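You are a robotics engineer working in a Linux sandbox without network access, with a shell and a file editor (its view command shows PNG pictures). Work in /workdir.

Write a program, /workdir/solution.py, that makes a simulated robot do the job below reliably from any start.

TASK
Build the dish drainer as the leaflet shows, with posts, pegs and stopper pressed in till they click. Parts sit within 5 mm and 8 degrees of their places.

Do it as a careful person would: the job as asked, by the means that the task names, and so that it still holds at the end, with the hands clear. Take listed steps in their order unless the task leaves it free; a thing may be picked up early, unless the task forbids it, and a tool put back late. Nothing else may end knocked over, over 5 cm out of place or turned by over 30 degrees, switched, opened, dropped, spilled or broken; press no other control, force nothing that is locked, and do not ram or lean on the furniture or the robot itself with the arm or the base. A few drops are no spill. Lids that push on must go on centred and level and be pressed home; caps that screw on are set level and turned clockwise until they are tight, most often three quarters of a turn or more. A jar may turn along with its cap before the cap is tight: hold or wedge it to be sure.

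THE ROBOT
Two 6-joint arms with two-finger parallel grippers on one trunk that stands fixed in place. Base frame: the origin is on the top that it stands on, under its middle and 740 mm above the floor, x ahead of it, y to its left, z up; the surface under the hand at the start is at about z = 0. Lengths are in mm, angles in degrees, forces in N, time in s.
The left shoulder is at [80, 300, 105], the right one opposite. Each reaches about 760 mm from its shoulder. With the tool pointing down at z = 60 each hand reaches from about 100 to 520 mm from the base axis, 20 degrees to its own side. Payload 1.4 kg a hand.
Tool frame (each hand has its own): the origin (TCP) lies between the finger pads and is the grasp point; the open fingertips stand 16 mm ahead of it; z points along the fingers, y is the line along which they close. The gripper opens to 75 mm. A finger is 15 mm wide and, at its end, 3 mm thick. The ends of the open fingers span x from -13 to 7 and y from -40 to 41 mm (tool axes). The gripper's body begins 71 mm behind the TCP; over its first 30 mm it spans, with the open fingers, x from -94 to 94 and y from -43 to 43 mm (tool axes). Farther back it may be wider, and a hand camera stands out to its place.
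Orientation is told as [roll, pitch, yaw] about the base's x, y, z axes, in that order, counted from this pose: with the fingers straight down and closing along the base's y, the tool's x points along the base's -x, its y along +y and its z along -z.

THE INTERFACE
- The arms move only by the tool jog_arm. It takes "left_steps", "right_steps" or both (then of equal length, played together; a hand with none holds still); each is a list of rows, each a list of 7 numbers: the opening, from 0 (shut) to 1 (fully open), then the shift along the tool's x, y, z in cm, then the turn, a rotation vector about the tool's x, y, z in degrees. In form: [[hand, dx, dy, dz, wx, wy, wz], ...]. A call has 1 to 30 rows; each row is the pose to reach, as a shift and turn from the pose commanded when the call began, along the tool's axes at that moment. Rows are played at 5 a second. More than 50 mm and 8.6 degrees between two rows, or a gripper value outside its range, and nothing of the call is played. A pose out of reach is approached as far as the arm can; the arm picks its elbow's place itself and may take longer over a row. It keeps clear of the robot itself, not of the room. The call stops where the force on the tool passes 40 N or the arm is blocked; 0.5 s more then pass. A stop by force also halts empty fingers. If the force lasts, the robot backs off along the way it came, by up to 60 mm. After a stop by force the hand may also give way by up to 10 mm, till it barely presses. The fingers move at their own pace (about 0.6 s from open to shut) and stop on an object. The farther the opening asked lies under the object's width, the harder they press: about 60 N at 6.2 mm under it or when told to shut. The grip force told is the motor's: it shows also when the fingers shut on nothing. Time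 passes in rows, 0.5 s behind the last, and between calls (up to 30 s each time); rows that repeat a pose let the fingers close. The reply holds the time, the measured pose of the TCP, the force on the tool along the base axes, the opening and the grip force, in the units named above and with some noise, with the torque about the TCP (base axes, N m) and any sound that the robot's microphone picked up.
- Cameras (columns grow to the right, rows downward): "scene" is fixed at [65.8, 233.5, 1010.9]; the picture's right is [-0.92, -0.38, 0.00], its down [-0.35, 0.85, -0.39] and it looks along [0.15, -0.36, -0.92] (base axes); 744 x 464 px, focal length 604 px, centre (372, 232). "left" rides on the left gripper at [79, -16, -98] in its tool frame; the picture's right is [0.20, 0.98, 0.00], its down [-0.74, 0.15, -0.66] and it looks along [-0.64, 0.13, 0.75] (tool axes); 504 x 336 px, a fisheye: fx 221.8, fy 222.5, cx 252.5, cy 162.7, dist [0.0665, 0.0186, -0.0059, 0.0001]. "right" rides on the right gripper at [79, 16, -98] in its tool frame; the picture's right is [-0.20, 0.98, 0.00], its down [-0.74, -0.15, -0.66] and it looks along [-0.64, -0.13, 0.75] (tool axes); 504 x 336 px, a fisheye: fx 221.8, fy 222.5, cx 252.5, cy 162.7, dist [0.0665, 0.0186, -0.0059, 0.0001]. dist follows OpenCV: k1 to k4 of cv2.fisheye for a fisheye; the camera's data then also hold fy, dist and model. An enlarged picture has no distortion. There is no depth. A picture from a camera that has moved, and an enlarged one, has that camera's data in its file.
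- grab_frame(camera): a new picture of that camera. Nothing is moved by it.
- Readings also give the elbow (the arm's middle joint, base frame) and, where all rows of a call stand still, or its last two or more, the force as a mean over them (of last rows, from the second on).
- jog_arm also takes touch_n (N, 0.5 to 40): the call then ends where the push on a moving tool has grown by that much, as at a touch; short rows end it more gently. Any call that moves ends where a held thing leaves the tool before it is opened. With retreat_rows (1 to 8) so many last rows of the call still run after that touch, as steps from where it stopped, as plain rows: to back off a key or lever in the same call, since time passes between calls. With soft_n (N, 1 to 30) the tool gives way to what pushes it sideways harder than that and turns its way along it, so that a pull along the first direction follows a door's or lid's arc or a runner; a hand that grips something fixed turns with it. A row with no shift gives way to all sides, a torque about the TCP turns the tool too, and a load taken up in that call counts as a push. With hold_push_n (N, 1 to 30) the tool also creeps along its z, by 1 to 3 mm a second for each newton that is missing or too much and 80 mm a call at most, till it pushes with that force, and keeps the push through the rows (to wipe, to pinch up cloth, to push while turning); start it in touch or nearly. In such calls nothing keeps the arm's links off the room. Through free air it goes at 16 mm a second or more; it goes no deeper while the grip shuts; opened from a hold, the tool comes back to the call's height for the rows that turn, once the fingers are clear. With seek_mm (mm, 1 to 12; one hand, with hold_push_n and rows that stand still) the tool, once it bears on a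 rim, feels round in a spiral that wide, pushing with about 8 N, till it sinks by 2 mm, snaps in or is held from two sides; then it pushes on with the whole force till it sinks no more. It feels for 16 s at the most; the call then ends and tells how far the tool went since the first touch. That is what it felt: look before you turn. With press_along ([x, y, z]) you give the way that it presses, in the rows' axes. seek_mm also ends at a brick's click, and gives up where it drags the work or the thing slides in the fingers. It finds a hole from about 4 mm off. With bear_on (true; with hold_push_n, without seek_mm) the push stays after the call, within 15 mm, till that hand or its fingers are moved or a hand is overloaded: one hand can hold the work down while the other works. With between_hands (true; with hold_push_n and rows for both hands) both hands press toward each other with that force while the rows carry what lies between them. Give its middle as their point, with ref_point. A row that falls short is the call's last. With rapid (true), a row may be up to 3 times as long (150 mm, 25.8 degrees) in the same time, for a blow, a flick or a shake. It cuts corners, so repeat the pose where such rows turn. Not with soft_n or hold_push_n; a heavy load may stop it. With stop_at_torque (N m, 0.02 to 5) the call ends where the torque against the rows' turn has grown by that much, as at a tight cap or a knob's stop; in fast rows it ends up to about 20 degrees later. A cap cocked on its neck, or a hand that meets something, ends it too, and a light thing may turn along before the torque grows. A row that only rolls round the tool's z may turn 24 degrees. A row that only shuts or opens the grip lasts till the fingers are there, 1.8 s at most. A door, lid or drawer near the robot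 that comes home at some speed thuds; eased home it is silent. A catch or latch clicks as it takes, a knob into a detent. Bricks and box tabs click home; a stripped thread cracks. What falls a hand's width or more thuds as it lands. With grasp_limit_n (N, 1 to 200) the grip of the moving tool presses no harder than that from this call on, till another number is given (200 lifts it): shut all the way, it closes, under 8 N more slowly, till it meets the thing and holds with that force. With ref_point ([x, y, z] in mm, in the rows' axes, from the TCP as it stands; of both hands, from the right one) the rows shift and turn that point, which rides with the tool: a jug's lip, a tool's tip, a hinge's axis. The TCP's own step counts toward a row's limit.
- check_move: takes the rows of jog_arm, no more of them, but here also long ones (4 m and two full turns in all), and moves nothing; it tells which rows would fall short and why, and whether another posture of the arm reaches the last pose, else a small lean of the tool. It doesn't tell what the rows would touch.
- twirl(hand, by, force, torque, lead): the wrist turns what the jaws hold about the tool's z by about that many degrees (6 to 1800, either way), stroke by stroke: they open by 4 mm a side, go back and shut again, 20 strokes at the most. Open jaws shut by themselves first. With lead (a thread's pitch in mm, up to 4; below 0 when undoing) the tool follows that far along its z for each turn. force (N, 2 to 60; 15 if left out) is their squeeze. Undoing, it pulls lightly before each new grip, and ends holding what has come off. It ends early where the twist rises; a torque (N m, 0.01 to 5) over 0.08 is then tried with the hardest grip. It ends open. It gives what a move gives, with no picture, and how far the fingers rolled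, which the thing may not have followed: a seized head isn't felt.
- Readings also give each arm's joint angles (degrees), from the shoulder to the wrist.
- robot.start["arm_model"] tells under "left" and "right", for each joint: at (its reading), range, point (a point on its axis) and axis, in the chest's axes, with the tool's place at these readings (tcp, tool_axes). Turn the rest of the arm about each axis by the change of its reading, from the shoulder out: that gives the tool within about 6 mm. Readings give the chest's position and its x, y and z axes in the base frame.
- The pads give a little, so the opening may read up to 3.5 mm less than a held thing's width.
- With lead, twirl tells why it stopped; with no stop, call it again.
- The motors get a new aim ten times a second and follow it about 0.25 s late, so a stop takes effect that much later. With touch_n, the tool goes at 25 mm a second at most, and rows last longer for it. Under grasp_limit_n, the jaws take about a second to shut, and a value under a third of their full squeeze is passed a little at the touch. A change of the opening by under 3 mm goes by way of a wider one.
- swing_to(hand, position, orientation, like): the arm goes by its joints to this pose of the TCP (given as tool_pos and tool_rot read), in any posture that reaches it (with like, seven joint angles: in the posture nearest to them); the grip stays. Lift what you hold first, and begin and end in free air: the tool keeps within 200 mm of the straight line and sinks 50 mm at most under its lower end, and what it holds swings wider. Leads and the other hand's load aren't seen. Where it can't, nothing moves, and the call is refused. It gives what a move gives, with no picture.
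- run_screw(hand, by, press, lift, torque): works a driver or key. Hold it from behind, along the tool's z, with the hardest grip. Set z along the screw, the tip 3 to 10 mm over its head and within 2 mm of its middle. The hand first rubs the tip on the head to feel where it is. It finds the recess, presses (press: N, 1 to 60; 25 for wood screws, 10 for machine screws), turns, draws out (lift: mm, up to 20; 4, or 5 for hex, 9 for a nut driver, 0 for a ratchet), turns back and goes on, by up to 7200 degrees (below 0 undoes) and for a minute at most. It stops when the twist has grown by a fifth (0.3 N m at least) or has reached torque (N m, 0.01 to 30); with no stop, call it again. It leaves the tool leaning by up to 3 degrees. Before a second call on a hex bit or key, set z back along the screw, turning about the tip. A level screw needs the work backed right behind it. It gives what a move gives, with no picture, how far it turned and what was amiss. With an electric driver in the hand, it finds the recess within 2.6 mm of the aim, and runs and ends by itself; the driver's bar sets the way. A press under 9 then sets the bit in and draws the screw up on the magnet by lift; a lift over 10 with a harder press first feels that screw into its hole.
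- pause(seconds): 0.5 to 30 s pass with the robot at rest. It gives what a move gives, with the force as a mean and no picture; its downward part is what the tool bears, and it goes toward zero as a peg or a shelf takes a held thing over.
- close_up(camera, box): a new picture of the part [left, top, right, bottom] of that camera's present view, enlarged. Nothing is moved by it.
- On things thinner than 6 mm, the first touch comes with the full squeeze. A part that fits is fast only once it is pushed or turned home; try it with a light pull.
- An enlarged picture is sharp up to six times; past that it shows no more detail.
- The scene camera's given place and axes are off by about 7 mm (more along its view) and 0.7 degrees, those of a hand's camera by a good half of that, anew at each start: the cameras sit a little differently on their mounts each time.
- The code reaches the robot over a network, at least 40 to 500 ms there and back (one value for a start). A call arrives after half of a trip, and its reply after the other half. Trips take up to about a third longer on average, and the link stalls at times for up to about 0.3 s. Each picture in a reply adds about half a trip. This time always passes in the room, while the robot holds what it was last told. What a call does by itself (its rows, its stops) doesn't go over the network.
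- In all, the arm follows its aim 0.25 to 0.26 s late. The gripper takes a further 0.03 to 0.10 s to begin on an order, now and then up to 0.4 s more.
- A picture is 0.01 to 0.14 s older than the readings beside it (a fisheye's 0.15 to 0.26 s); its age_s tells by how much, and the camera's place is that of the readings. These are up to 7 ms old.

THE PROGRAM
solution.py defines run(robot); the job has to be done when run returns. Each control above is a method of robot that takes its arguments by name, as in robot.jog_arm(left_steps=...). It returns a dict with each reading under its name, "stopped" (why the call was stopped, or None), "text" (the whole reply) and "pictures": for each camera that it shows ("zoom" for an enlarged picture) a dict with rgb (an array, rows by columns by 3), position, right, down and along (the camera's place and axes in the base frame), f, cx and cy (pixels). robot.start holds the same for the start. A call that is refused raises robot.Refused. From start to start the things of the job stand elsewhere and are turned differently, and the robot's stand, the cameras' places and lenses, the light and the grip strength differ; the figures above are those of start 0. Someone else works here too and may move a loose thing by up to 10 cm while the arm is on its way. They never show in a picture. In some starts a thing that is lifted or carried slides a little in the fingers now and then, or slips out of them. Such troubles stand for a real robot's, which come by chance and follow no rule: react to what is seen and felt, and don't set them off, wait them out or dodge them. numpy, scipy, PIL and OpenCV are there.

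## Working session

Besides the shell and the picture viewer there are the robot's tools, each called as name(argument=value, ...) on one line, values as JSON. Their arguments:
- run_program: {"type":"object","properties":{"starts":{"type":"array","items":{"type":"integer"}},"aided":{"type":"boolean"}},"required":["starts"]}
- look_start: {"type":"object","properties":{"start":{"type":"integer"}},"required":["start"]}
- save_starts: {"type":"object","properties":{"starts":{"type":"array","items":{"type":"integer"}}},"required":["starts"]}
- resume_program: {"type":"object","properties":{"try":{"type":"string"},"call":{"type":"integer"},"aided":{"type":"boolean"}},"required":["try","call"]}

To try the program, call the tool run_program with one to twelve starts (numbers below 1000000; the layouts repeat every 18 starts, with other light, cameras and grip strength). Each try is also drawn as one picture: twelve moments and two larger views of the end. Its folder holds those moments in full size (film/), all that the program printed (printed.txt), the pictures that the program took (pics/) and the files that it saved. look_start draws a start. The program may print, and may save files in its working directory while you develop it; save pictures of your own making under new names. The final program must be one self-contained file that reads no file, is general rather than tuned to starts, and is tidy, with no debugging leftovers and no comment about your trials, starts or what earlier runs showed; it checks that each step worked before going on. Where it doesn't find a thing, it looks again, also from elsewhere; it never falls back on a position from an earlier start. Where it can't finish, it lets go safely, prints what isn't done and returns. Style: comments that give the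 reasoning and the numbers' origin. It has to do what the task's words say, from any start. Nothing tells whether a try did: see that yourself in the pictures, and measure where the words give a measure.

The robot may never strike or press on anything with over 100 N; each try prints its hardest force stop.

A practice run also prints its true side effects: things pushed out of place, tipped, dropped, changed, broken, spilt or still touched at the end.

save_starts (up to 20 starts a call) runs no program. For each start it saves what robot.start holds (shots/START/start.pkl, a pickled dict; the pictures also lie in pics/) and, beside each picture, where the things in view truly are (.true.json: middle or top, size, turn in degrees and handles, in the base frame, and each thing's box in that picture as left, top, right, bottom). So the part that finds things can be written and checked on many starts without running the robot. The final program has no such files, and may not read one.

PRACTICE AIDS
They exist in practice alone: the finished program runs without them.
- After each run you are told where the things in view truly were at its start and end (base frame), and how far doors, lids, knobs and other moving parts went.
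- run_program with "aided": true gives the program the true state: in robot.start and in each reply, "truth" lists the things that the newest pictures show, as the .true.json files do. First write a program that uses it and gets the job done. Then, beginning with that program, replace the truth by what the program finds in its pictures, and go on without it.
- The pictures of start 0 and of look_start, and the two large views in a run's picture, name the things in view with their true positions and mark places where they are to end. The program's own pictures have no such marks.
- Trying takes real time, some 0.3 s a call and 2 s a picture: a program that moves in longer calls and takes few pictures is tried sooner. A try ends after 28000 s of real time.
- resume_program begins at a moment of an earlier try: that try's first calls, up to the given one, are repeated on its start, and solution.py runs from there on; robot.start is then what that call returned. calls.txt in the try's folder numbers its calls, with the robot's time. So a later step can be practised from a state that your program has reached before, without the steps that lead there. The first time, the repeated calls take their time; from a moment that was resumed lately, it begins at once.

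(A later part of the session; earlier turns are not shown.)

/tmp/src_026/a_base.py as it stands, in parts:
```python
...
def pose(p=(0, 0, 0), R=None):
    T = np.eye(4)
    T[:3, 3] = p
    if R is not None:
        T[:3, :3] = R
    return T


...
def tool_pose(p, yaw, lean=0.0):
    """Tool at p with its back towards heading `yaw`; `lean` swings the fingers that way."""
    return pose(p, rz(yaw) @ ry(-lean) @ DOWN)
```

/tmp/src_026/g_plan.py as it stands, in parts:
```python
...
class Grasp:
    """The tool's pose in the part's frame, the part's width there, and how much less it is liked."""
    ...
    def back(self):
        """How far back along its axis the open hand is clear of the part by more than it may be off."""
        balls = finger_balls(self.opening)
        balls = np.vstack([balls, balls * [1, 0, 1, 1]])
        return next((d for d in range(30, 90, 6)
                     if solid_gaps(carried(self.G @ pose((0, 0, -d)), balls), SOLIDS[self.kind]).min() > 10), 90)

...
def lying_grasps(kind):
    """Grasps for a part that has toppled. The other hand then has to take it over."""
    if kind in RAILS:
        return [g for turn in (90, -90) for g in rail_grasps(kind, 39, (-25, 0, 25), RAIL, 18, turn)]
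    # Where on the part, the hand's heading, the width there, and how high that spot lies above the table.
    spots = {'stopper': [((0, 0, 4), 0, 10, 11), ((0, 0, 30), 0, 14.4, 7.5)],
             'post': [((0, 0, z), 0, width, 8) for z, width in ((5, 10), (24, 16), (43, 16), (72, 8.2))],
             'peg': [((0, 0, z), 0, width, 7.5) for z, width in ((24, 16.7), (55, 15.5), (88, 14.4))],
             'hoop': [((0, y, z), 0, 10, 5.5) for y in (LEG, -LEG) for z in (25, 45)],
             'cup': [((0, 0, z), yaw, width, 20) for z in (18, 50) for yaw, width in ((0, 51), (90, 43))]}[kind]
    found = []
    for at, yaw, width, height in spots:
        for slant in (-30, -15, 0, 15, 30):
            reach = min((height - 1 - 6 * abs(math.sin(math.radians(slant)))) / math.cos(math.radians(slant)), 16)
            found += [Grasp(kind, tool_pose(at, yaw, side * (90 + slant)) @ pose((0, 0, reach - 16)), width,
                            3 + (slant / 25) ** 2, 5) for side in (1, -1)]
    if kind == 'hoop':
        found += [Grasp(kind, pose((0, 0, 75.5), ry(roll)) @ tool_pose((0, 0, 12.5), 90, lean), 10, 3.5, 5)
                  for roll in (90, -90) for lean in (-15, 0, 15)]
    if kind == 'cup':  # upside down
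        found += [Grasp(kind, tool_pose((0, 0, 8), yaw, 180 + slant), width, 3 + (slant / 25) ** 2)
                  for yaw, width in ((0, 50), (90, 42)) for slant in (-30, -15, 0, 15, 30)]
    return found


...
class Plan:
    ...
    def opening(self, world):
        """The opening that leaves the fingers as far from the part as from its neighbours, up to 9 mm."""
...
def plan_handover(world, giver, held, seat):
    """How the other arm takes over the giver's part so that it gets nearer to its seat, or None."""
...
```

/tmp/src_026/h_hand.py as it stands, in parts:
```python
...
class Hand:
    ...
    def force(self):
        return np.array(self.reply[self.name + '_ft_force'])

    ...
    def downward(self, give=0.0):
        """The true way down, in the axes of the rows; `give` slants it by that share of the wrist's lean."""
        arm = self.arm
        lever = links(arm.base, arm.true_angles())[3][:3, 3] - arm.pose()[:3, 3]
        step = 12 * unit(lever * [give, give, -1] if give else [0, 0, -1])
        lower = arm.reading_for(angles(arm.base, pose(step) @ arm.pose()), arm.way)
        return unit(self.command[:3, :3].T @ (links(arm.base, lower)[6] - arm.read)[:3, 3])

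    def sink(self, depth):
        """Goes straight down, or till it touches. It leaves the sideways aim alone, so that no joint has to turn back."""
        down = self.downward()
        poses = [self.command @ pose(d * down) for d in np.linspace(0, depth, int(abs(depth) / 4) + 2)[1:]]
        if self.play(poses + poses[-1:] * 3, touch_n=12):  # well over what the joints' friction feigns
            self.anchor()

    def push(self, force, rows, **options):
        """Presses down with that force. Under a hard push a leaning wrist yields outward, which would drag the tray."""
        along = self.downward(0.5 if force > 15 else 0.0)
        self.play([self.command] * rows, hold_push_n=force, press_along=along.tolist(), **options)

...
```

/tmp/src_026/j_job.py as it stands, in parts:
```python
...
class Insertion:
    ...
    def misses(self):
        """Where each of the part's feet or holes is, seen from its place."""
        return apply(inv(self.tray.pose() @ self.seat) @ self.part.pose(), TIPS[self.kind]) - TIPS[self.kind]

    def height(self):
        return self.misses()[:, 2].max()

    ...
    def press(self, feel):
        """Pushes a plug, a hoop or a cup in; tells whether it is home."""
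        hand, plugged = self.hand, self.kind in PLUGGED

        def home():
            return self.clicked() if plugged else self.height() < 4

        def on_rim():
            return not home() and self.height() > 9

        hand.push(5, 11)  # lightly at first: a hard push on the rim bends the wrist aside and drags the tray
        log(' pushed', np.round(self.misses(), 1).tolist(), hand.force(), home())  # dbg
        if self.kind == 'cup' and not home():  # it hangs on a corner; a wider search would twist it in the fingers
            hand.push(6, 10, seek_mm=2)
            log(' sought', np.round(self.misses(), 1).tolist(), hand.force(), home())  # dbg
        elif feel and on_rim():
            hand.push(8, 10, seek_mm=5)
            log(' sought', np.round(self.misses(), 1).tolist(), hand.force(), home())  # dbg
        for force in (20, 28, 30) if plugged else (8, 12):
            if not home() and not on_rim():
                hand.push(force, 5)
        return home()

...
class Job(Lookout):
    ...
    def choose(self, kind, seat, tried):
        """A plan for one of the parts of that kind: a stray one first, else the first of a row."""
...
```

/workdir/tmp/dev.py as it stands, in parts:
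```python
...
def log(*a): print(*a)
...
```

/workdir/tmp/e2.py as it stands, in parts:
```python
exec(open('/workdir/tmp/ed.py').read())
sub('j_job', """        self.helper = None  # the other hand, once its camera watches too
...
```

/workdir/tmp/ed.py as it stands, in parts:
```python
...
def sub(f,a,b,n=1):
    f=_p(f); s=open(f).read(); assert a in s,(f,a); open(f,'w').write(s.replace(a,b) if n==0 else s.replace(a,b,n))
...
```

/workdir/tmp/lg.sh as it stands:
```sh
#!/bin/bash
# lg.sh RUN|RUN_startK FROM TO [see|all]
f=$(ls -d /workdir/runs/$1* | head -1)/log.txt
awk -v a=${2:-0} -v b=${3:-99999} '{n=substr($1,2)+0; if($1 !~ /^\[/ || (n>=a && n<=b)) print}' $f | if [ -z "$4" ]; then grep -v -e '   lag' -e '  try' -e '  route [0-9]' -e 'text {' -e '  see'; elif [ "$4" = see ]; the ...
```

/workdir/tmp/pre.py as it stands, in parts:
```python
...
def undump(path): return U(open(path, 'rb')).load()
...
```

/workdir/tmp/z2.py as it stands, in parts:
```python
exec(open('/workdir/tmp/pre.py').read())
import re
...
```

View /workdir/tmp/a.png

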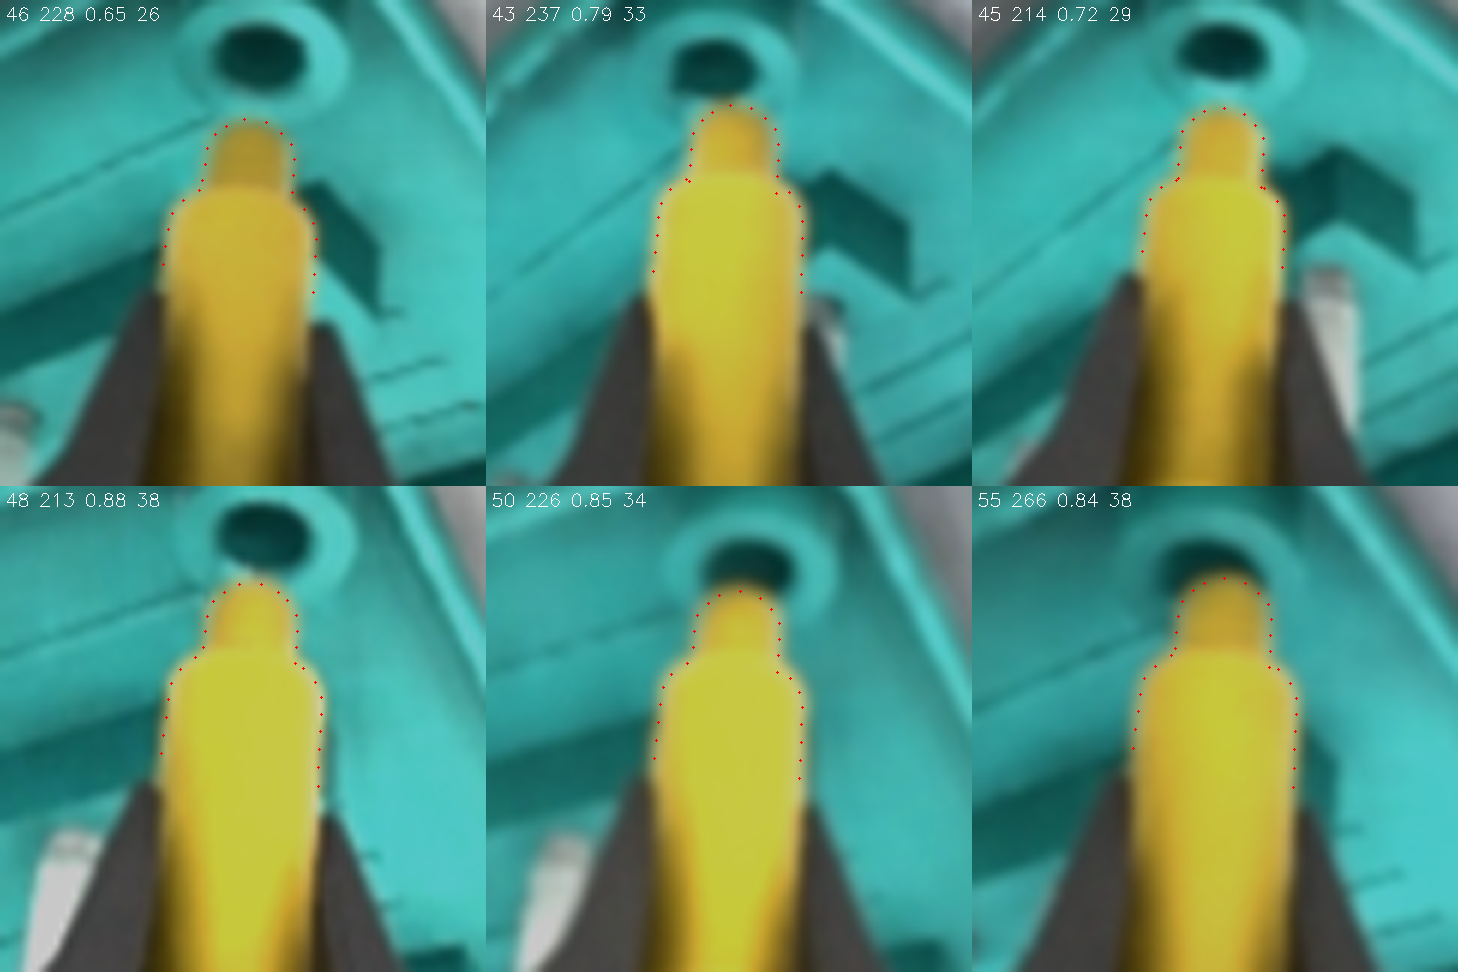

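```bash
cd /workdir && export OMP_NUM_THREADS=1 OPENBLAS_NUM_THREADS=1 && cat tmp/ed.py && python3 - <<'E'
exec(open('/workdir/tmp/ed.py').read())
sub('src/h_hand.py','''        """Goes straight down, or till it touches. It leaves the sideways aim alone, so that no joint has to turn back."""
        down = self.downward()
        poses = [self.command @ pose(d * down) for d in np.linspace(0, depth, int(abs(depth) / 4) + 2)[1:]]
''','''        """Goes straight down, or till it touches. It leaves the sideways aim alone, so that no joint has to turn back.

        Much faster than 6 mm a second, the joints trail so unequally that the tool drifts a mm or two towards the robot.
        """
        down = self.downward()
        poses = [self.command @ pose(d * down) for d in np.linspace(0, depth, int(abs(depth) / 1.2) + 2)[1:]]
''')
sub('src/j_job.py','''        hand.push(5, 11)  # lightly''','''        hand.sink(self.height() - (self.depth - 3))
        log(' sunk', np.round(self.misses(), 1).tolist(), hand.force())  # dbg
        hand.push(5, 9)  # lightly''')
sub('src/g_plan.py','''    if kind == 'cup':  # upside down
        found += [Grasp(kind, tool_pose((0, 0, 8), yaw, 180 + slant), width, 3 + (slant / 25) ** 2)
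                  for yaw, width in ((0, 50), (90, 42)) for slant in (-30, -15, 0, 15, 30)]
''','''    upside_down = {'cup': [(8, 0, 50), (8, 90, 42)], 'stopper': [(-5, 0, 10)]}  # height on the part, heading, width
    found += [Grasp(kind, tool_pose((0, 0, z), yaw, 180 + slant), width, 3 + (slant / 25) ** 2)
              for z, yaw, width in upside_down.get(kind, []) for slant in (-30, -15, 0, 15, 30)]
''')
E
cat > tmp/z3.py <<'E'
exec(open('/workdir/tmp/pre.py').read())
import time
print(sorted(glob.glob('/workdir/runs/026_start57/st/job*'))[:5])
job=undump('/workdir/runs/026_start57/st/job0033.pkl')
w=job.world
t=time.time()
plan=job.choose('stopper',SEATS[0][1],[])
print(plan.arm.name,plan.cost,plan.grasp.G.round(2),plan.back,plan.opening(w),time.time()-t)
part=plan.part; arm=plan.arm
part.put(arm,inv(plan.grasp.G),0.0); arm.held=part
p2=plan_handover(w,arm,plan.grasp,SEATS[0][1])
print(p2.arm.name,p2.cost,p2.grasp.G.round(2),np.degrees(p2.giving).round(),time.time()-t)
E
python3 tmp/z3.py
```

```text
def _p(f): return f if '/' in f else '/workdir/src/'+f+('' if f.endswith('.py') else '.py')
def sub(f,a,b,n=1):
    f=_p(f); s=open(f).read(); assert a in s,(f,a); open(f,'w').write(s.replace(a,b) if n==0 else s.replace(a,b,n))
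def between(f,a,b,new):
    """replace from the start of a up to (not including) b"""
    f=_p(f); s=open(f).read(); i=s.index(a); j=len(s) if b is None else s.index(b,i+1); open(f,'w').write(s[:i]+new+s[j:])
['/workdir/runs/026_start57/st/job0019.pkl', '/workdir/runs/026_start57/st/job0033.pkl', '/workdir/runs/026_start57/st/job0051.pkl', '/workdir/runs/026_start57/st/job0074.pkl', '/workdir/runs/026_start57/st/job0091.pkl']
left 17.427299632261697 [[ 0.87  0.   -0.5   0.  ]
 [ 0.    1.    0.    0.  ]
 [ 0.5   0.    0.87 -5.  ]
 [ 0.    0.    0.    1.  ]] 30 25.6 2.524735689163208
right 5.8928998304339455 [[-0.98  0.    0.17  0.  ]
 [ 0.    1.    0.    0.  ]
 [-0.17  0.   -0.98 38.  ]
 [ 0.    0.    0.    1.  ]] [-14. -29. 110.  44.  58. -69.] 2.939570903778076
```

```bash
cd /workdir && cat tmp/harness.py; cat tmp/dev.py | head -80; tail -20 solution.py
```

```text
# ---- development harness (not in the final program)
import pickle, sys, types, os, time, io
np.set_printoptions(precision=2, suppress=True, linewidth=220)
_mod = types.ModuleType('sol'); sys.modules['sol'] = _mod
for _k, _v in list(globals().items()):
    if isinstance(_v, type) and _v.__module__ == __name__: _v.__module__ = 'sol'; setattr(_mod, _k, _v)
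LOG = []; N = dict(calls=0, shots=0, t0=time.time(), f=None)
def log(*a):
    if N['f'] is None: N['f'] = open('log.txt', 'w')
    print('[%d %.0f]' % (N['calls'], time.time() - N['t0']), *a, file=N['f'], flush=True)
class P(pickle.Pickler):
    def persistent_id(self, o):
        if isinstance(o, Spy): return 'robot'
        if isinstance(o, Shape):
            for k, v in SHAPES.items():
                if v is o: return k
class U(pickle.Unpickler):
    robot = None
    def persistent_load(self, k): return U.robot if k == 'robot' else SHAPES[k]
def dump(o, path):
    with open(path, 'wb') as f: P(f).dump(o)
def undump(path): return U(open(path, 'rb')).load()
class Spy:
    def __init__(s, robot): s.r = robot; s.start = robot.start; s.Refused = robot.Refused; s.rec = []
    def __getattr__(s, k):
        f = getattr(s.r, k)
        def g(**a):
            if time.time() - N['t0'] > LIMIT: raise RuntimeError('harness time limit')
            N['calls'] += 1; t = time.time(); r = f(**a)
            s.rec.append((N['calls'], k, a, {x: y for x, y in r.items() if x != 'pictures'}, time.time() - t))
            if k == 'jog_arm' and (len(a) > 1 or r['stopped']): log('  text', {x: y for x, y in a.items() if 'steps' not in x}, '|', brief(r['text']))
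            return r
        return g
def brief(text):
    return ' / '.join(l for l in text.split('\n') if not l.startswith(('left_', 'right_', 'chest', 't:', 'left joints', 'right joints')))[:600]
def keep(job, shot, pic):
    N['shots'] += 1; shot.no = N['calls']; os.makedirs('st', exist_ok=True)
    b = job.world.belief; full = b.P; b.P = full.astype(np.float32)
    small = {**pic, 'rgb': cv2.imencode('.jpg', np.asarray(pic['rgb']), [1, 98, cv2.IMWRITE_JPEG_SAMPLING_FACTOR, cv2.IMWRITE_JPEG_SAMPLING_FACTOR_444])[1]}
    if KEEP: dump((job.world, shot.name, small, shot.view.gain, shot.aim), 'st/shot%04d.pkl' % N['calls'])
    b.P = full
def show(job, shot):
    if KEEP: cv2.imwrite('st/fit%04d.jpg' % shot.no, draw(job.world, shot, 2)[..., ::-1], [1, 70])
def mark(job, name):
    os.makedirs('st', exist_ok=True); log('MARK', name); dump(job, 'st/job%04d.pkl' % N['calls'])
def overlay(view,body,T,others=(),blocked=None,s=2,img=None,col=None):
    X,tan,kind=edge_points(view,body,T,others,blocked)
    if img is None: img=cv2.resize(view.rgb,None,fx=s,fy=s,interpolation=cv2.INTER_CUBIC)
    if len(X)==0: return img
    uv,n=edge_pixels(view,T,X,tan); off,p=find_edges(view,uv,n,kind,2)
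    for a,o,pp in zip(uv,off,p):
        c=col or ((0,255,0) if abs(o)<0.9 and pp>0.03 else (255,0,0))
        cv2.circle(img,tuple(np.round(((a+0.5)*s-0.5)*16).astype(int)),12,c,-1,cv2.LINE_AA,4)
    return img
def draw(world,shot,s=1):
    im=cv2.resize(np.ascontiguousarray(shot.view.rgb),None,fx=s,fy=s,interpolation=cv2.INTER_CUBIC); back=inv(shot.pose())
    for t in world.known():
        T=back@t.pose()
        if T[2,3]>10: overlay(shot.view,Body(t.shape),T,world.hiding(shot,T,extent(t.shape),[t]),shot.blocked,s,im)
    for j in world.jars:
        cv2.polylines(im,[(shot.pixels(ring(28,j[2],at=j[:2]))*s).astype(np.int32)],True,(255,255,0))
    if world.wall: cv2.polylines(im,[(shot.pixels(np.linspace(2*world.wall[0]-world.wall[1],1.5*world.wall[1]-.5*world.wall[0],20))*s).astype(np.int32)],False,(255,255,0))
    return im
KEEP = True; LIMIT = 7500
whole_job = run
def run(robot):
    spy = Spy(robot); U.robot = spy
    try: main(spy)
    except Exception:
        import traceback; log(traceback.format_exc()); print(traceback.format_exc()[-600:])
    finally: pickle.dump(spy.rec, open('rec.pkl', 'wb'))
import pickle,os,sys,glob,json
np.set_printoptions(precision=2,suppress=True,linewidth=200)
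def overlay(view,body,T,others=(),blocked=None,s=2,img=None,col=None):
    X,tan,kind=edge_points(view,body,T,others,blocked)
    if img is None: img=cv2.resize(view.rgb,None,fx=s,fy=s,interpolation=cv2.INTER_CUBIC)
    if len(X)==0: return img
    uv,n=edge_pixels(view,T,X,tan); off,p=find_edges(view,uv,n,kind,2)
    for a,o,pp in zip(uv,off,p):
        c=col or ((0,255,0) if abs(o)<0.9 and pp>0.03 else (255,0,0))
        cv2.circle(img,tuple(np.round(((a+0.5)*s-0.5)*16).astype(int)),12,c,-1,cv2.LINE_AA,4)
    return img
def sheet(ims,cols,path='tmp/a.png'):
    h=max(i.shape[0] for i in ims);w=max(i.shape[1] for i in ims);rows=-(-len(ims)//cols)
    o=np.zeros((h*rows,w*cols,3),np.uint8)
    for k,i in enumerate(ims): o[k//cols*h:k//cols*h+i.shape[0],k%cols*w:k%cols*w+i.shape[1]]=i
    cv2.imwrite(path,o[...,::-1])
from scipy.spatial import cKDTree
def fit_params(build,P,free,obs,iters=(6,5,4,3,2,2,2),stiff=0.05,verbose=True):
    """obs: list of dict(view,T,blocked,others?,cov?)"""
    P00=dict(P);P=dict(P)
    for reach in iters:
        cache={}
        H=np.eye(len(free))*stiff; g=np.array([P00[k]-P[k] for k in free],float)*stiff; keep=[]; hits=[]
        for o in obs:
            key=o.get('key')
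            if key not in cache:
                a=() if key is None else (key,)
                cache[key]=build(P,*a),[build({**P,k:P[k]+0.2},*a) for k in free]
            B,Bs=cache[key]
            v=o['view'];T=o['T']; px=max(v.f[0]/450,1.0) if v.dist is None else 1.0
            X,tan,kind=edge_points(v,B,T,o.get('others',()),o.get('blocked'),most=3000)
            if len(X)<10: continue
            uv,n=edge_pixels(v,T,X,tan); off,pw=find_edges(v,uv,n,kind,reach*px)
            J=np.einsum('ni,nij->nj',n,pixel_rates(v,T,X))
            def dist(Bk):
                X2,t2,k2=edge_points(v,Bk,T,(),None,spacing=0.8,most=10**6)
                u2,n2=edge_pixels(v,T,X2,t2)
                d,i=cKDTree(np.c_[u2,n2*4]).query(np.c_[uv,n*4])
                return ((u2[i]-uv)*n2[i]).sum(1),d
            d0,_=dist(B); D=[dist(Bk) for Bk in Bs]
            K=np.stack([(d-d0)/0.2 for d,_ in D],1); bad=np.max([e for _,e in D],0)>2.5*px+0.5
            w=soft(pw,0.015,0.07)/(1+(off/(0.4*reach*px))**2)**2/px**2*~bad*o.get('w',1)
            c=o.get('cov',spread(30,10)); hold=np.linalg.inv(c+1e-12*np.eye(6)); back=twist(T,o.get('prior',T))
            A=np.linalg.inv(J.T@(J*w[:,None])+hold); Bm=J.T@(K*w[:,None]); b=J.T@(w*off)+hold@back
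            H+=K.T@(K*w[:,None])-Bm.T@A@Bm; g+=K.T@(w*off)-Bm.T@A@b; keep.append((o,A,Bm,b))
            hits.append([(np.abs(off)<0.9*px).mean(),np.sqrt((w*off**2).sum()/w.sum())/px])
        dp=np.linalg.solve(H,g)
        for o,A,Bm,b in keep: o['T']=nudged(o['T'],A@(b-Bm@dp))
        for k,d in zip(free,dp): P[k]+=d
        if verbose: print(reach,np.mean(hits,0),np.abs(dp).max())
    sd=np.sqrt(np.diag(np.linalg.inv(H)))
    print(' '.join('%s=%.2f(%.2f)'%(k,P[k],s) for k,s in zip(free,sd)))
    return P
def log(*a): print(*a)
def draw(world,shot,s=1):
    im=cv2.resize(np.ascontiguousarray(shot.view.rgb),None,fx=s,fy=s,interpolation=cv2.INTER_CUBIC); back=inv(shot.pose())
    for t in world.known():
        T=back@t.pose()
        if T[2,3]>10: overlay(shot.view,Body(t.shape),T,world.hiding(shot,T,extent(t.shape),[t]),shot.blocked,s,im)
    for j in world.jars:
        cv2.polylines(im,[(shot.pixels(ring(28,j[2],at=j[:2]))*s).astype(np.int32)],True,(255,255,0))
    if world.wall: cv2.polylines(im,[(shot.pixels(np.linspace(2*world.wall[0]-world.wall[1],1.5*world.wall[1]-.5*world.wall[0],20))*s).astype(np.int32)],False,(255,255,0))
    return im
import numpy as np
np.set_printoptions(precision=1, suppress=True, linewidth=200)
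def run(robot):
    d = np.array([-0.08, -0.08, 1.84]); d /= np.linalg.norm(d)
    cmd = [np.zeros(3)]
    def go(ps):
        r = robot.jog_arm(right_steps=[[0, *((p - cmd[0]) / 10), 0, 0, 0] for p in ps]); cmd[0] = ps[-1]
        if r['stopped']: print('STOPPED')
        return r
    p0 = np.array(robot.start['right_tool_pos'])
    for step in (4.0, 2.0, 1.0):
        for off in (1.5, 0.7, 0, -0.7, -1.5, -2.5):
            o = np.array([0, off, 0])
            go([cmd[0] - d * 10, o - d * 10, o - d * 10, o - d * 10])
            a = go([o - d * 5, o, o, o, o, o])
            n = int(round(13 / step))
            b = go([o + d * 13 * (k + 1) / n for k in range(n)] + [o + d * 13] * 3)
            print(step, off, np.array(a['right_tool_pos']) - p0, np.array(b['right_tool_pos']) - p0, np.array(b['right_ft_force']))
```

```bash
cd /workdir && grep -E "TROUBLE|STOP|leant|SET DOWN|PLAN long" runs/026_start55/log.txt | cut -c1-330; echo; grep -E "TROUBLE|STOP|leant|SET DOWN|PLAN long" runs/026_start59/log.txt | cut -c1-330
```

```text
[18 108] TROUBLE not where it was: stopper
[334 1064] TROUBLE not where it was: cup
[409 1311] PLAN long rail right 4.6 [27.8   0.   19.55] [ 0.57  0.   -0.82] [100.51 -83.9    0.15] [-0.  0.  1.] 18 
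[417 1330] TROUBLE something holds the right arm back
[422 1338] PLAN long rail right 4.7 [13.9   0.   19.55] [ 0.57  0.   -0.82] [196.44 -93.36  -0.01] [ 0. -0.  1.] 18 
[479 1495] TROUBLE something holds the right arm back
[555 1703] TROUBLE the long rail does not go in
[559 1713] SET DOWN True [208.38  15.36  17.3 ] [-0.15  0.58 -0.8 ]
[566 1739] PLAN long rail right 4.9 [41.7   0.   19.55] [ 0.57  0.   -0.82] [ 99.49 -81.64   0.89] [ 0. -0.  1.] 18 
[577 1776] TROUBLE out of reach
[581 1787] SET DOWN True [136.61 -18.46  17.85] [-0.2   0.49 -0.85]
[587 1807] PLAN long rail right 5.3 [ 0.    0.   19.55] [ 0.57  0.   -0.82] [212.89   2.2    0.09] [ 0. -0.  1.] 18 
[661 2022] TROUBLE the long rail does not go in
[665 2032] SET DOWN True [210.11  34.52  17.33] [-0.17  0.58 -0.8 ]
[672 2057] PLAN long rail left 5.2 [-97.3    0.    18.56] [ 0.71  0.   -0.71] [147.92 -52.82   0.22] [ 0. -0.  1.] 18 
[675 2065]   STOP left hand out of reach, approached as far as the arm can: row 14 (row 14: the arm would meet the robot's body; short by 6.0 mm and 1.0 degrees)
[676 2066] TROUBLE out of reach
[682 2074] PLAN long rail left 5.4 [-83.4    0.    18.56] [ 0.71  0.   -0.71] [147.92 -52.82   0.22] [ 0. -0.  1.] 18 
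[724 2191] PLAN long rail right 1.5 [13.9  0.  19.9] [ 0.21  0.   -0.98] [211.33  30.2    0.13] [-0. -0.  1.] 18 

[31 164]   STOP right hand out of reach, approached as far as the arm can: row 6 (row 6: the arm would meet the robot's body; short by 3.0 mm and 0.0 degrees)
[32 165] TROUBLE out of reach
[291 1080] PLAN long rail right 3.7 [-69.5    0.    20.01] [-0.26  0.   -0.97] [ 207.   -244.26   -0.17] [ 0. -0.  1.] 18 
[315 1160] PLAN long rail right 2.0 [27.8  0.  19. ] [ 0.  0. -1.] [ 150.54 -154.31    0.19] [ 0. -0.  1.] 18 
[323 1181]   STOP stopped in row 8 (right hand): the held thing left the tool; the commanded pose is now the measured one
[324 1182] TROUBLE the long rail slipped out of the fingers
[348 1284] PLAN long rail right 1.9 [13.9  0.  19. ] [ 0.  0. -1.] [ 173.99 -106.72    0.  ] [0. 0. 1.] 18 
[438 1595] TROUBLE the long rail does not go in
[521 1920] TROUBLE the long rail does not go in
[524 1925]   STOP right hand out of reach, approached as far as the arm can: row 4 (row 4: joint 4 at its end (1 is at the shoulder); short by 5.0 mm and 0.0 degrees)
[527 1935] SET DOWN True [181.42 -45.13  21.61] [-0.04 -0.16 -0.99]
[534 1959] PLAN long rail right 2.0 [ 0.  0. 19.] [ 0.  0. -1.] [181.02 -60.63   0.  ] [0. 0. 1.] 18 
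```

```bash
cd /workdir && bash tmp/lg.sh 026_start55 409 418 all | grep -v "  see" | cut -c1-250; echo ...; bash tmp/lg.sh 026_start55 462 481 all | grep -v "  see" | cut -c1-250; echo ...; bash tmp/lg.sh 026_start55 570 578 all | grep -v "  see" | cut -c1-250; echo; bash tmp/lg.sh 026_start59 24 33 all | grep -v "  see" | cut -c1-250
```

```text
[409 1311] PLAN long rail right 4.6 [27.8   0.   19.55] [ 0.57  0.   -0.82] [100.51 -83.9    0.15] [-0.  0.  1.] 18 
[410 1312]  near 1.1 11.1
[410 1312]   route 1 0 24.0 [24.88 40.  ] [172.21 264.55] 275 False
[411 1316]   route 3 0 11.1 [12.99 11.13] [112.35  44.27] 120 False
[413 1321]    lag [ 0.34 -0.19 -0.17  0.18  0.31  0.78] [ 1.  1.  1. -1.  1.  1.] band [0.18 0.2  0.03 0.28 0.49 0.33] bias [-0.03 -0.   -0.04 -0.14 -0.11 -0.08] [1.1 0.3 1. ]
[414 1323]  pre [-7.17  1.12 -0.43 -0.14 -0.91  0.92]
[415 1325]    lag [-0.29  0.36 -0.41 -0.27  0.06 -0.08] [ 1.  1. -1. -1. -1.  1.] band [0.25 0.16 0.03 0.25 0.55 0.44] bias [ 0.08 -0.07 -0.1  -0.08  0.    0.12] [ 0.5 -2.3 -0.6]
[416 1327]  pre [-5.7  -2.38  0.79  0.2  -0.51  0.18]
[417 1330]    lag [-0.19  0.07  1.04 -2.81 -0.83  0.18] [ 1.  1.  1. -1.  1.  1.] band [0.19 0.23 0.11 0.3  0.54 0.43] bias [-0.02  0.06 -0.25 -0.17  0.02  0.09] [ 2.7  1.1 24.1]
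[417 1330] TROUBLE something holds the right arm back
[417 1330] MARK trouble
...
[463 1459]  above [[1.4, 4.2, 31.1], [1.5, 3.4, 29.3]] 0.7
[464 1462]  half [[1.1, 3.9, 31.3], [1.1, 3.4, 29.2]] [3.3 1.  7.9]
[464 1462]  in [[0.4, 4.3, 28.3], [0.4, 3.5, 28.1]] [3.3 1.  7.9] False
[466 1466]    lag [ 0.02 -0.55  0.84 -0.29 -0.08 -0.13] [ 0.  1. -1.  1.  0.  0.] band [0.13 0.45 0.31 0.4  0.5  0.5 ] bias [ 0.    0.02 -0.31  0.05  0.01  0.13] [-7.9 -2.2 -3.5]
[467 1468]  tips [[1.2, 3.6, 48.8], [1.2, 3.5, 48.0]] 1.18
[469 1471]  above [[1.6, 3.7, 48.6], [1.6, 3.4, 47.9]] 1.09
[471 1476]  aside [[1.4, 3.6, 48.1], [1.4, 3.0, 48.1]] 0.42 True
[472 1479]    lag [-0.07 -0.18  0.29  0.02 -0.13 -0.34] [ 1. -1.  1. -1.  1.  1.] band [0.13 0.45 0.31 0.4  0.5  0.5 ] bias [ 0.    0.02 -0.31  0.05  0.01  0.13] [ 3.9  1.1 -0.6]
[472 1479]  aim  [[0.4, -0.7, 36.5], [0.4, 0.5, 37.0]]
[473 1480]  tips [[-0.4, -0.5, 35.8], [-0.4, 1.1, 36.6]] 0.58
[474 1483]   text {'touch_n': 12} | 
[475 1485]   WIDER long rail 0.57 167
[476 1489]  above [[-1.1, 0.3, 19.2], [-0.9, 3.4, 29.9]] 3.28
[477 1490]  half [[-1.1, 0.2, 19.2], [-0.9, 3.4, 29.9]] [4.6 1.5 6.2]
[477 1490]  in [[-3.1, -0.5, 17.6], [-2.8, 3.0, 29.2]] [4.6 1.5 6.2] False
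[479 1495]    lag [-0.13  1.58 -3.12  1.81 -0.08 -0.14] [ 0.  1. -1.  1.  0.  0.] band [0.12 0.49 0.36 0.4  0.47 0.43] bias [-0.02 -0.05 -0.2   0.06 -0.04  0.01] [-7.3 -2.5 -3. ]
[479 1495] TROUBLE something holds the right arm back
[479 1495] MARK trouble
...
[570 1751]    lag [-0.03 -0.    0.16 -1.19  0.3   0.32] [ 1.  1.  1. -1.  1.  1.] band [0.11 0.25 0.26 0.41 0.52 0.38] bias [-0.02  0.08 -0.24  0.04 -0.13 -0.14] [  0.6 -10.2  15.8]
[570 1751]  at [-3.86 -1.18  1.09  0.4  -1.06  0.24] [  0.6 -10.2  15.8]
[571 1753]  shut 17.1 [-2.58 -3.8   0.52  0.7  -0.74 -0.  ] [ 0.9 -4.7 11.2]
[572 1755]  put cost [2.56]
[572 1755]  near 1.3 16.1
[572 1755]   route 3 0 15.6 [15.58 16.13] [ 44.36 122.29] 151 True
[574 1767]    lag [ 0.09  0.19 -0.16 -0.17  0.14  0.02] [-1. -1.  1.  1. -1. -1.] band [0.11 0.25 0.26 0.41 0.52 0.38] bias [-0.02  0.08 -0.24  0.04 -0.13 -0.14] [-4.2 -2.2 -1.9]
[575 1770]  tips [[-0.2, 2.2, 53.0], [0.2, 3.6, 37.1]] 1.48
[577 1776]  above [[-3.0, 2.3, 53.1], [-2.5, 3.2, 36.7]] 0.65
[577 1776] TROUBLE out of reach
[577 1776] MARK trouble

[24 134]    lag [ 0.47 -0.09  0.2   0.01  0.16  0.31] [-1.  1. -1.  1. -1. -1.] band [0.18 0.12 0.11 0.39 0.42 0.58] bias [-0.16 -0.    0.   -0.12 -0.17 -0.14] [ 0.   1.  -0.2]
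[26 144] PLAN stopper right 1.0 [ 0.  0. 38.] [ 0.34  0.   -0.94] [ 47.31 -65.04   0.01] [-0.  0.  1.] 12 
[27 147]  near 1.8 18.1
[27 147]   route 2 0 18.1 [40.   18.13] [207.31  66.2 ] 207 False
[29 157]    lag [-0.03  0.06  0.03  0.    0.13  0.17] [ 1.  1.  1. -1.  1. -1.] band [0.09 0.1  0.07 0.39 0.39 0.51] bias [ 0.   -0.04  0.07 -0.11 -0.11 -0.03] [ 0.4 -0.8  1.7]
[30 162]   WIDER stopper 0.59 26
[30 162]  pre [-4.4  -0.12 -3.24  0.18 -0.63 -0.51]
[31 164]   STOP right hand out of reach, approached as far as the arm can: row 6 (row 6: the arm would meet the robot's body; short by 3.0 mm and 0.0 degrees)
[32 165] TROUBLE out of reach
[32 165] MARK trouble
```

```bash
cd /workdir && cat src/d_arm.py; sed -n 1,215p src/e_world.py
```

```text
# ---------------------------------------------------------------- the arms' build
# Lengths and limits follow from robot.start["arm_model"]. The six angles (base, shoulder, elbow,
# wrist pitch, wrist roll, spin) are counted from the pose in which all links point straight up.

BASES = {'left': np.array([60.0, 300, 0]), 'right': np.array([60.0, -300, 0])}
SHOULDER_AT, UPPER, FORE, WRIST = (20.0, 0.0, 105.0), 264.0, 252.3, 73.7
TOOL_AT = np.array([44.0, 0.0, 166.3])
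CHAIN = [((0, 0, 0), 2), (SHOULDER_AT, 1), ((0, 0, UPPER), 1), ((0, 0, FORE), 1), ((0, 0, WRIST), 0), ((0, 0, 0), 2)]
JOINT_LOW = np.radians([-148, -88, 12, -74, -88, -118])   # the elbow stays short of straight
JOINT_HIGH = np.radians([148, 118, 161, 101.8, 88, 118])


def links(base, q):
    """Frames of the six joints and of the tool, for one set of angles or a stack of them."""
    T, frames = pose(base), []
    for k, (step, axis) in enumerate(CHAIN):
        turn = np.tile(pose(step), q.shape[:-1] + (1, 1))
        i, j = (axis + 1) % 3, (axis + 2) % 3
        turn[..., i, i] = turn[..., j, j] = np.cos(q[..., k])
        turn[..., j, i] = np.sin(q[..., k])
        turn[..., i, j] = -turn[..., j, i]
        T = T @ turn
        frames.append(T)
    return frames + [T @ pose(TOOL_AT)]


def angles(base, T):
    """The angles that put the tool at T (or a stack of poses). Out of reach, the elbow's is 0."""
    R = T[..., :3, :3]
    W = T[..., :3, 3] - R @ TOOL_AT - base
    heading = np.arctan2(W[..., 1], W[..., 0])
    c, s = np.cos(heading)[..., None], np.sin(heading)[..., None]
    ahead, side = c * R[..., 0, :] + s * R[..., 1, :], c * R[..., 1, :] - s * R[..., 0, :]
    pitch = np.arctan2(ahead[..., 2], R[..., 2, 2]) % (2 * np.pi)
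    r = np.hypot(W[..., 0], W[..., 1]) - WRIST * np.sin(pitch) - SHOULDER_AT[0]
    z = W[..., 2] - WRIST * np.cos(pitch) - SHOULDER_AT[2]
    elbow = np.arccos(np.clip((r * r + z * z - UPPER ** 2 - FORE ** 2) / (2 * UPPER * FORE), -1, 1))
    shoulder = np.arctan2(r, z) - np.arctan2(FORE * np.sin(elbow), UPPER + FORE * np.cos(elbow))
    return np.stack([heading, shoulder, elbow, pitch - shoulder - elbow,
                     -np.arcsin(np.clip(side[..., 2], -1, 1)), np.arctan2(side[..., 0], side[..., 1])], -1)


def leeway(q):
    """Degrees to the nearest joint limit."""
    return np.degrees(np.minimum(q - JOINT_LOW, JOINT_HIGH - q).min(-1))


def lifted(base, q, height, joint=1):
    """The posture with the hand about that much higher by one joint alone. The shoulder can do that from anywhere."""
    frames = links(base, q)
    return q - np.eye(6)[joint] * height / np.linalg.norm((frames[6] - frames[joint])[:2, 3])


def finger_balls(opening):
    """The fingers as balls (x, y, z, radius) in the tool's frame; they slant back and thicken upward."""
    balls = []
    for z in (14, 9, 3, -4, -12, -21, -32, -44, -57):
        back, front, thick = (np.interp(z, (-58, -12, 16), v) for v in ((-59, -29, -5), (6, 10, 6), (29, 8, 3.5)))
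        r = thick / 2
        for x in np.linspace(back + r, front - r, max(int((front - back) / max(1.3 * thick, 5)), 2) + 1):
            balls += [(x, side * (opening / 2 + r), z, r) for side in (1, -1)]
    return np.array(balls)


def palm_balls(opening, side):
    """The gripper's body with its slides, the stick and the camera, and the motor behind them."""
    wide = max(43.0, opening / 2 + 42) - 14
    return np.array([(x, y, -86, 18) for x in (-76, -44, -10) for y in np.linspace(-wide, wide, 5)]
                    + [(x, -side * 16, -108, 15) for x in (10, 35, 60)] + [(84, -side * 16, -102, 24)]
                    + [(-44, 0, z, 38) for z in (-118, -155)])


# Balls along the links, each in the frame of the joint that carries it.
LINK_BALLS = {1: [(0, 0, z, 42) for z in (40, 85, 130, 175, 220)],
              2: [(0, 0, 0, 52), (-45, 0, 45, 50)] + [(-50 + 10 * k, 0, 95 + 38 * k, 40) for k in range(4)],
              3: [(0, 0, 0, 44), (-45, 0, 25, 35), (-40, 0, 74, 38), (-72, 0, 74, 34)]}


def carried(T, balls):
    """Balls given in the frame T, or in each of a stack of frames."""
    balls = np.asarray(balls, float)
    centres = balls[:, :3] @ np.swapaxes(T[..., :3, :3], -1, -2) + T[..., None, :3, 3]
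    return np.concatenate([centres, np.broadcast_to(balls[:, 3:], centres.shape[:-1] + (1,))], -1)


def part_balls(kind):
    balls = []
    for T, half, r in SOLIDS[kind]:
        axes = [np.linspace(-h, h, int(2 * h / max(2 * r, 20)) + 2) if h > 0 else [0] for h in half]
        balls += [(*p, r) for p in apply(T, np.stack(np.meshgrid(*axes), -1).reshape(-1, 3))]
    return np.array(balls)


# The arms' feet with their plates, and the mast between them.
FEET = {name: [slab(b + [0, 0, 3], (36, 100, 3)), slab(b + [0, 0, 35], (40, 40, 35), 10),
               rod(b + [0, 0, 70], b + [0, 0, 100], 52)] for name, b in BASES.items()}
MAST = [rod((0, 0, 0), (0, 0, 30), 52), rod((0, 0, 60), (0, 0, 90), 36), rod((0, 0, 90), (-155, 0, 550), 24),
        slab((-130, 0, 650), (80, 80, 80), 40)]


# ---------------------------------------------------------------- what is known
# The joints' readings are off by degrees and the cameras by millimetres, while the holes leave
# about 2 mm. So one Kalman filter holds all unknowns (each arm's errors, the cameras' mounts,
# every thing's pose), and each picture corrects them together.

class Belief:
    def __init__(self):
        self.x, self.P = np.zeros(0), np.zeros((0, 0))

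    def add(self, cov, mean=0.0):
        """New unknowns; returns their indices."""
        own = len(self.x) + np.arange(len(cov))
        self.x, self.P = np.r_[self.x, mean + np.zeros(len(cov))], block_diag(self.P, cov)
        return own

    def fade(self, own, keep, cov):
        """Keeps a share of what is known about these unknowns and adds doubt."""
        self.x[own] *= keep
        self.P[own] *= np.reshape(keep, (-1, 1))
        self.P[:, own] *= keep
        self.P[np.ix_(own, own)] += cov

    def slope(self, model, used, x):
        """The pose that `model` gives for x, and how it moves with each of the unknowns used."""
        T, J = model(x), np.zeros((6, len(x)))
        for i in used:
            y = x.copy()
            y[i] += 1e-5
            J[:, i] = twist(T, model(y)) / 1e-5
        return T, J

    def update(self, model, used, fit):
        """Takes in a fit of the pose that `model` predicts; iterated, as first guesses are far off."""
        # Lens and shape models are good to about 0.15 mm and 0.05 degrees, however many edges match.
        thin = np.linalg.inv(np.eye(6) + fit.info @ spread(0.15, 0.05))
        info, pull, x = thin @ fit.info, thin @ fit.pull, self.x
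        for _ in range(4):
            T, J = self.slope(model, used, x)
            gain = self.P @ J.T @ np.linalg.inv(np.eye(6) + info @ J @ self.P @ J.T)
            last, x = x, self.x + gain @ (pull - info @ (twist(fit.T, T) + J @ (self.x - x)))
            if np.abs(J @ (x - last) * [1, 1, 1, 200, 200, 200]).max() < 1.0:
                break
        P = self.P - gain @ info @ J @ self.P
        self.x, self.P = x, (P + P.T) / 2


class Thing:
    """Sits at `local` in its parent's frame (the base frame without one), nudged by six unknowns."""

    def __init__(self, belief, kind, parent=None, local=None, cov=np.eye(6)):
        self.belief, self.kind = belief, kind
        self.own = belief.add(cov)
        self.parent, self.local = parent, local
        self.hint = 0.0, None  # while it is sought: how likely a place is, and the place
        self.last = None       # its pose when it was lost; from then on it may lie in any way
        self.leads, self.shots = [], []  # the poses in which it may lie, and the pictures that suggest them
        self.home = False      # it sits in its seat and needs nothing more
        self.given_up = False  # a whole search didn't find it

    def put(self, parent, local, cov):
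        self.parent, self.local = parent, local
        self.belief.fade(self.own, 0.0, 0.0)
        self.loosen(cov)

    def loosen(self, cov):
        """Adds doubt. A round part's spin can't be seen and doesn't matter, so it is held still."""
        free = np.r_[np.ones(5), self.kind not in PLUGGED]
        self.belief.fade(self.own, 1.0, cov * np.outer(free, free))

    def lose(self):
        self.last = self.pose()
        self.hint, self.leads, self.shots = (0.1, self.middle(self.last) * [1, 1, 0]), [], []
        self.parent, self.local, self.home = None, None, False

    def middle(self, T):
        return apply(T, np.vstack(self.shape.pieces)).mean(0)

    @property
    def shape(self):
        state = 'sunk ' if isinstance(self.parent, Thing) else ''
        if self.parent is None and self.known:
            state = 'laid ' if self.local[2, 2] > 0.7 else 'rolled ' if self.local[2, 1] > 0.7 else ''
        return SHAPES.get(state + self.kind, SHAPES[self.kind])

    @property
    def astray(self):
        return self.last is not None and self.kind in FALLEN

    @property
    def known(self):
        return self.local is not None and (not isinstance(self.parent, Thing) or self.parent.known)

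    def relative(self, x=None):
        return nudged(self.local, (self.belief.x if x is None else x)[self.own])

    def pose(self, x=None):
        return self.relative(x) if self.parent is None else self.parent.pose(x) @ self.relative(x)

    def unknowns(self):
        return self.own if self.parent is None else np.r_[self.own, self.parent.unknowns()]


def level(cov, T):
    """A covariance meant for an upright thing, for one that lies as T."""
    return moved_to(cov, pose(R=T[:3, :3].T))


class Arm:
    """An arm's readings and its errors. True angles = read angles + offset + sag + play + slack."""

    # Degrees, as hand pictures of the tray show them. Sag is per 100 mm of the hand's lever; play
    # counts against the last motion; slack is what is left over and changes with every move.
    OFFSET = [1.0, 1.0, 1.2, 2.0, 2.0, 2.0]
    SAG, SAG_DOUBT = [0, 0.05, 0.05, 0.8, 0.9, 0.2], [0.01, 0.15, 0.25, 0.4, 0.4, 0.3]
    PLAY, PLAY_DOUBT = [-0.13, 0, 0, -0.03, -0.08, -0.05], [0.06, 0.03, 0.03, 0.05, 0.05, 0.04]
    SLACK = [0.08, 0.04, 0.04, 0.07, 0.07, 0.09]

    def __init__(self, belief, name, start):
        self.belief, self.name, self.base = belief, name, BASES[name]
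        self.side = np.sign(self.base[1])
        doubts = np.radians(self.OFFSET + self.SAG_DOUBT + self.PLAY_DOUBT + self.SLACK)
        self.own = belief.add(np.diag(doubts ** 2), np.radians([0] * 6 + self.SAG + self.PLAY + [0] * 6))
        self.way = np.zeros(6)  # -1 to 1: on which side each joint's play is taken up
        self.read = read_pose(start, name)
        self.q = angles(self.base, self.read)
        self.lever = self.levers(self.q)
        self.opening = start[name + '_grip_width']
        mount = inv(self.read) @ View.placed(start['pictures'][name])
        self.camera = Thing(belief, 'camera', self, mount, spread(3.0, 0.4))
        self.held = None

    def levers(self, q):
        frames = links(self.base, q)
        weight_at = frames[6][..., :3, 3] - 120 * frames[6][..., :3, 2]
        return np.stack([np.cross(F[..., :3, axis], weight_at - F[..., :3, 3])[..., 2]
                         for F, (_, axis) in zip(frames, CHAIN)], -1) / -100

    def error(self, lever, way, x=None):
        offset, sag, play, slack = (self.belief.x if x is None else x)[self.own].reshape(4, 6)
        return offset + sag * lever + play * way + slack

    def true_angles(self, x=None):
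        return self.q + self.error(self.lever, self.way, x)

    def reading_for(self, q, way=0.0):
        """What the joints read when they truly stand at q."""
        return q - self.error(self.levers(q - self.belief.x[self.own[:6]]), way)

    def pose(self, x=None):
        return links(self.base, self.true_angles(x))[6]

    def unknowns(self):
        return self.own

    def pass_through(self, q):
        travel = np.degrees(np.abs(q - self.q))
        self.way = np.clip(self.way + np.degrees(q - self.q) / 0.15, -1, 1)
        keep = np.exp(-travel / 3)
        self.belief.fade(self.own[18:], keep, np.diag(np.radians(self.SLACK) ** 2 * (1 - keep ** 2)))
        # The offsets themselves differ a little from posture to posture.
        self.belief.fade(self.own[:6], 1.0, np.diag(np.radians(0.06) ** 2 * travel / 60))
        self.q = q

    def set_slack(self, degrees):
        """Starts the slack anew: wide while a touch may bend the arm, narrow afterwards."""
        self.belief.fade(self.own[18:], 0.0, np.diag(np.radians(degrees) ** 2))

    def absorb(self, read):
        self.read = read
        self.pass_through(angles(self.base, read))
        self.lever = self.levers(self.q)

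    def balls(self, q, opening):
        """The hand's balls and the links' balls at true angles q."""
        frames = links(self.base, q)
        hand = carried(frames[6], np.vstack([finger_balls(opening), palm_balls(opening, self.side)]))
        return hand, np.concatenate([carried(frames[k], b) for k, b in LINK_BALLS.items()], -2)

    def load(self):
        """The held part's balls in the tool's frame."""
        return carried(self.held.relative(), part_balls(self.held.kind)) if self.held else np.zeros((0, 4))

    def bulk(self, q, loaded=True):
        """The whole arm as a few big balls."""
        frames, half = links(self.base, q), self.opening / 2
        hand = [palm_balls(self.opening, self.side), [(-3, 0, 0, half + 16), (-15, 0, -32, half + 28)]]
        return np.concatenate([carried(frames[6], np.vstack(hand + [self.load()] * loaded))]
                              + [carried(frames[k], b) for k, b in LINK_BALLS.items()], -2)


class Shot:
    """A picture, its camera, and where the robot itself is in the way. Good until that camera moves."""

    def __init__(self, world, name, pic, whole=None):
        self.name, self.pic, self.view = name, pic, View(pic, whole and whole.view.gain)
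        self.arm = world.arms.get(name)
        self.camera = self.arm.camera if self.arm else world.scene
        self.aim = inv(whole.view.given) @ self.view.given if whole else np.eye(4)
        mask = np.zeros((self.view.h, self.view.w), np.uint8)
        back = inv(self.pose())
        for arm in world.arms.values():
            hand, limbs = arm.balls(arm.true_angles(), arm.opening)
            if arm is self.arm:
                fingers = Shape('black', finger_pieces(arm.opening) + [block(48, 75, -100, -62, at=(-42, 0))])
                for _, _, uv in silhouettes(self.view, fingers, back @ arm.pose()):
                    cv2.fillPoly(mask, [uv], 1, shift=4)
                    cv2.polylines(mask, [uv], True, 1, int(self.view.f[0] / 60), shift=4)
            balls = carried(back, limbs[:6] if arm is self.arm else np.vstack([hand, limbs]))
            balls = balls[balls[:, 2] > balls[:, 3]]
            far = balls[:, 2] if self.view.dist is None else np.linalg.norm(balls[:, :3], axis=1)
            radii = self.view.f[0] * (balls[:, 3] + 4) / far
            for uv, r in zip(np.clip(self.view.project(balls[:, :3]), -4000, 4000), radii):
                cv2.circle(mask, (int(uv[0]), int(uv[1])), int(r + 1), 1, -1)
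```

```bash
cd /workdir && export OMP_NUM_THREADS=1 OPENBLAS_NUM_THREADS=1 && ls runs/026_start55/st | grep -E "fit04[012]|fit05[67]" | tr '\n' ' '; bash tmp/lg.sh 026_start55 412 424 see | cut -c1-200;  python3 - <<'E'
import cv2, numpy as np
ims=[cv2.resize(cv2.imread('/workdir/runs/026_start55/st/fit%04d.jpg'%n),(756,504)) for n in (409,414,416,422)]
cv2.imwrite('/workdir/tmp/a.png',np.vstack([np.hstack(ims[:2]),np.hstack(ims[2:])]))
E
```

```text
fit0401.jpg fit0403.jpg fit0408.jpg fit0409.jpg fit0414.jpg fit0416.jpg fit0422.jpg fit0425.jpg fit0566.jpg fit0569.jpg fit0575.jpg fit0577.jpg [414 1323]   see right tray 0.45 133 [-1.7  -1.26 -0.41 -0.13  0.23  0.14] [ 418.35 -107.27   -0.87] False
[414 1323]   see right holder 0.63 36 [ 0.25  0.67  1.89  0.18 -0.05 -0.01] [363.43 192.37   0.16] True
[414 1323]   see right long rail 0.95 158 [-0.29 -0.33 -0.19  0.26 -0.4  -0.44] [196.51 -93.28   0.05] True
[414 1323]   see right short rail 0.87 20 [-0.    0.   -0.01  0.    0.04 -0.01] [329.86 140.64   0.04] True
[414 1323]   see right short rail 0.86 30 [ 0.09 -0.18 -0.16  0.    0.09 -0.05] [388.04  85.61  -0.31] True
[414 1323]   see right long rail 0.92 218 [ 3.43  1.78  1.7   0.23 -0.31  0.28] [100.06 -81.05   0.51] True
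[414 1323]  pre [-7.17  1.12 -0.43 -0.14 -0.91  0.92]
[416 1326]   see right tray 0.46 136 [-2.43 -1.16 -0.38 -0.06  0.04  0.25] [ 417.66 -107.16   -1.15] False
[416 1326]   see right holder 0.58 35 [-0.03  0.07  0.12  0.02  0.01  0.  ] [363.46 192.28   0.03] True
[416 1326]   see right long rail 0.97 162 [ 0.05 -0.04 -0.07  0.12 -0.09 -0.04] [196.44 -93.35  -0.01] True
[416 1326]   see right short rail 1.0 22 [ 0.02 -0.02 -0.03  0.    0.04 -0.01] [329.86 140.52  -0.02] True
[416 1326]   see right short rail 1.0 23 [ 0.08 -0.2  -0.23  0.    0.05 -0.04] [388.04  85.48  -0.37] True
[416 1327]   see right long rail 0.94 219 [ 2.04  0.16  0.46  0.03 -0.12  0.03] [100.23 -79.14   0.6 ] True
[416 1327]  pre [-5.7  -2.38  0.79  0.2  -0.51  0.18]
[417 1330] TROUBLE something holds the right arm back
[417 1330] MARK trouble
[422 1338] PLAN long rail right 4.7 [13.9   0.   19.55] [ 0.57  0.   -0.82] [196.44 -93.36  -0.01] [ 0. -0.  1.] 18 
[423 1339]  near 1.1 18.8
```

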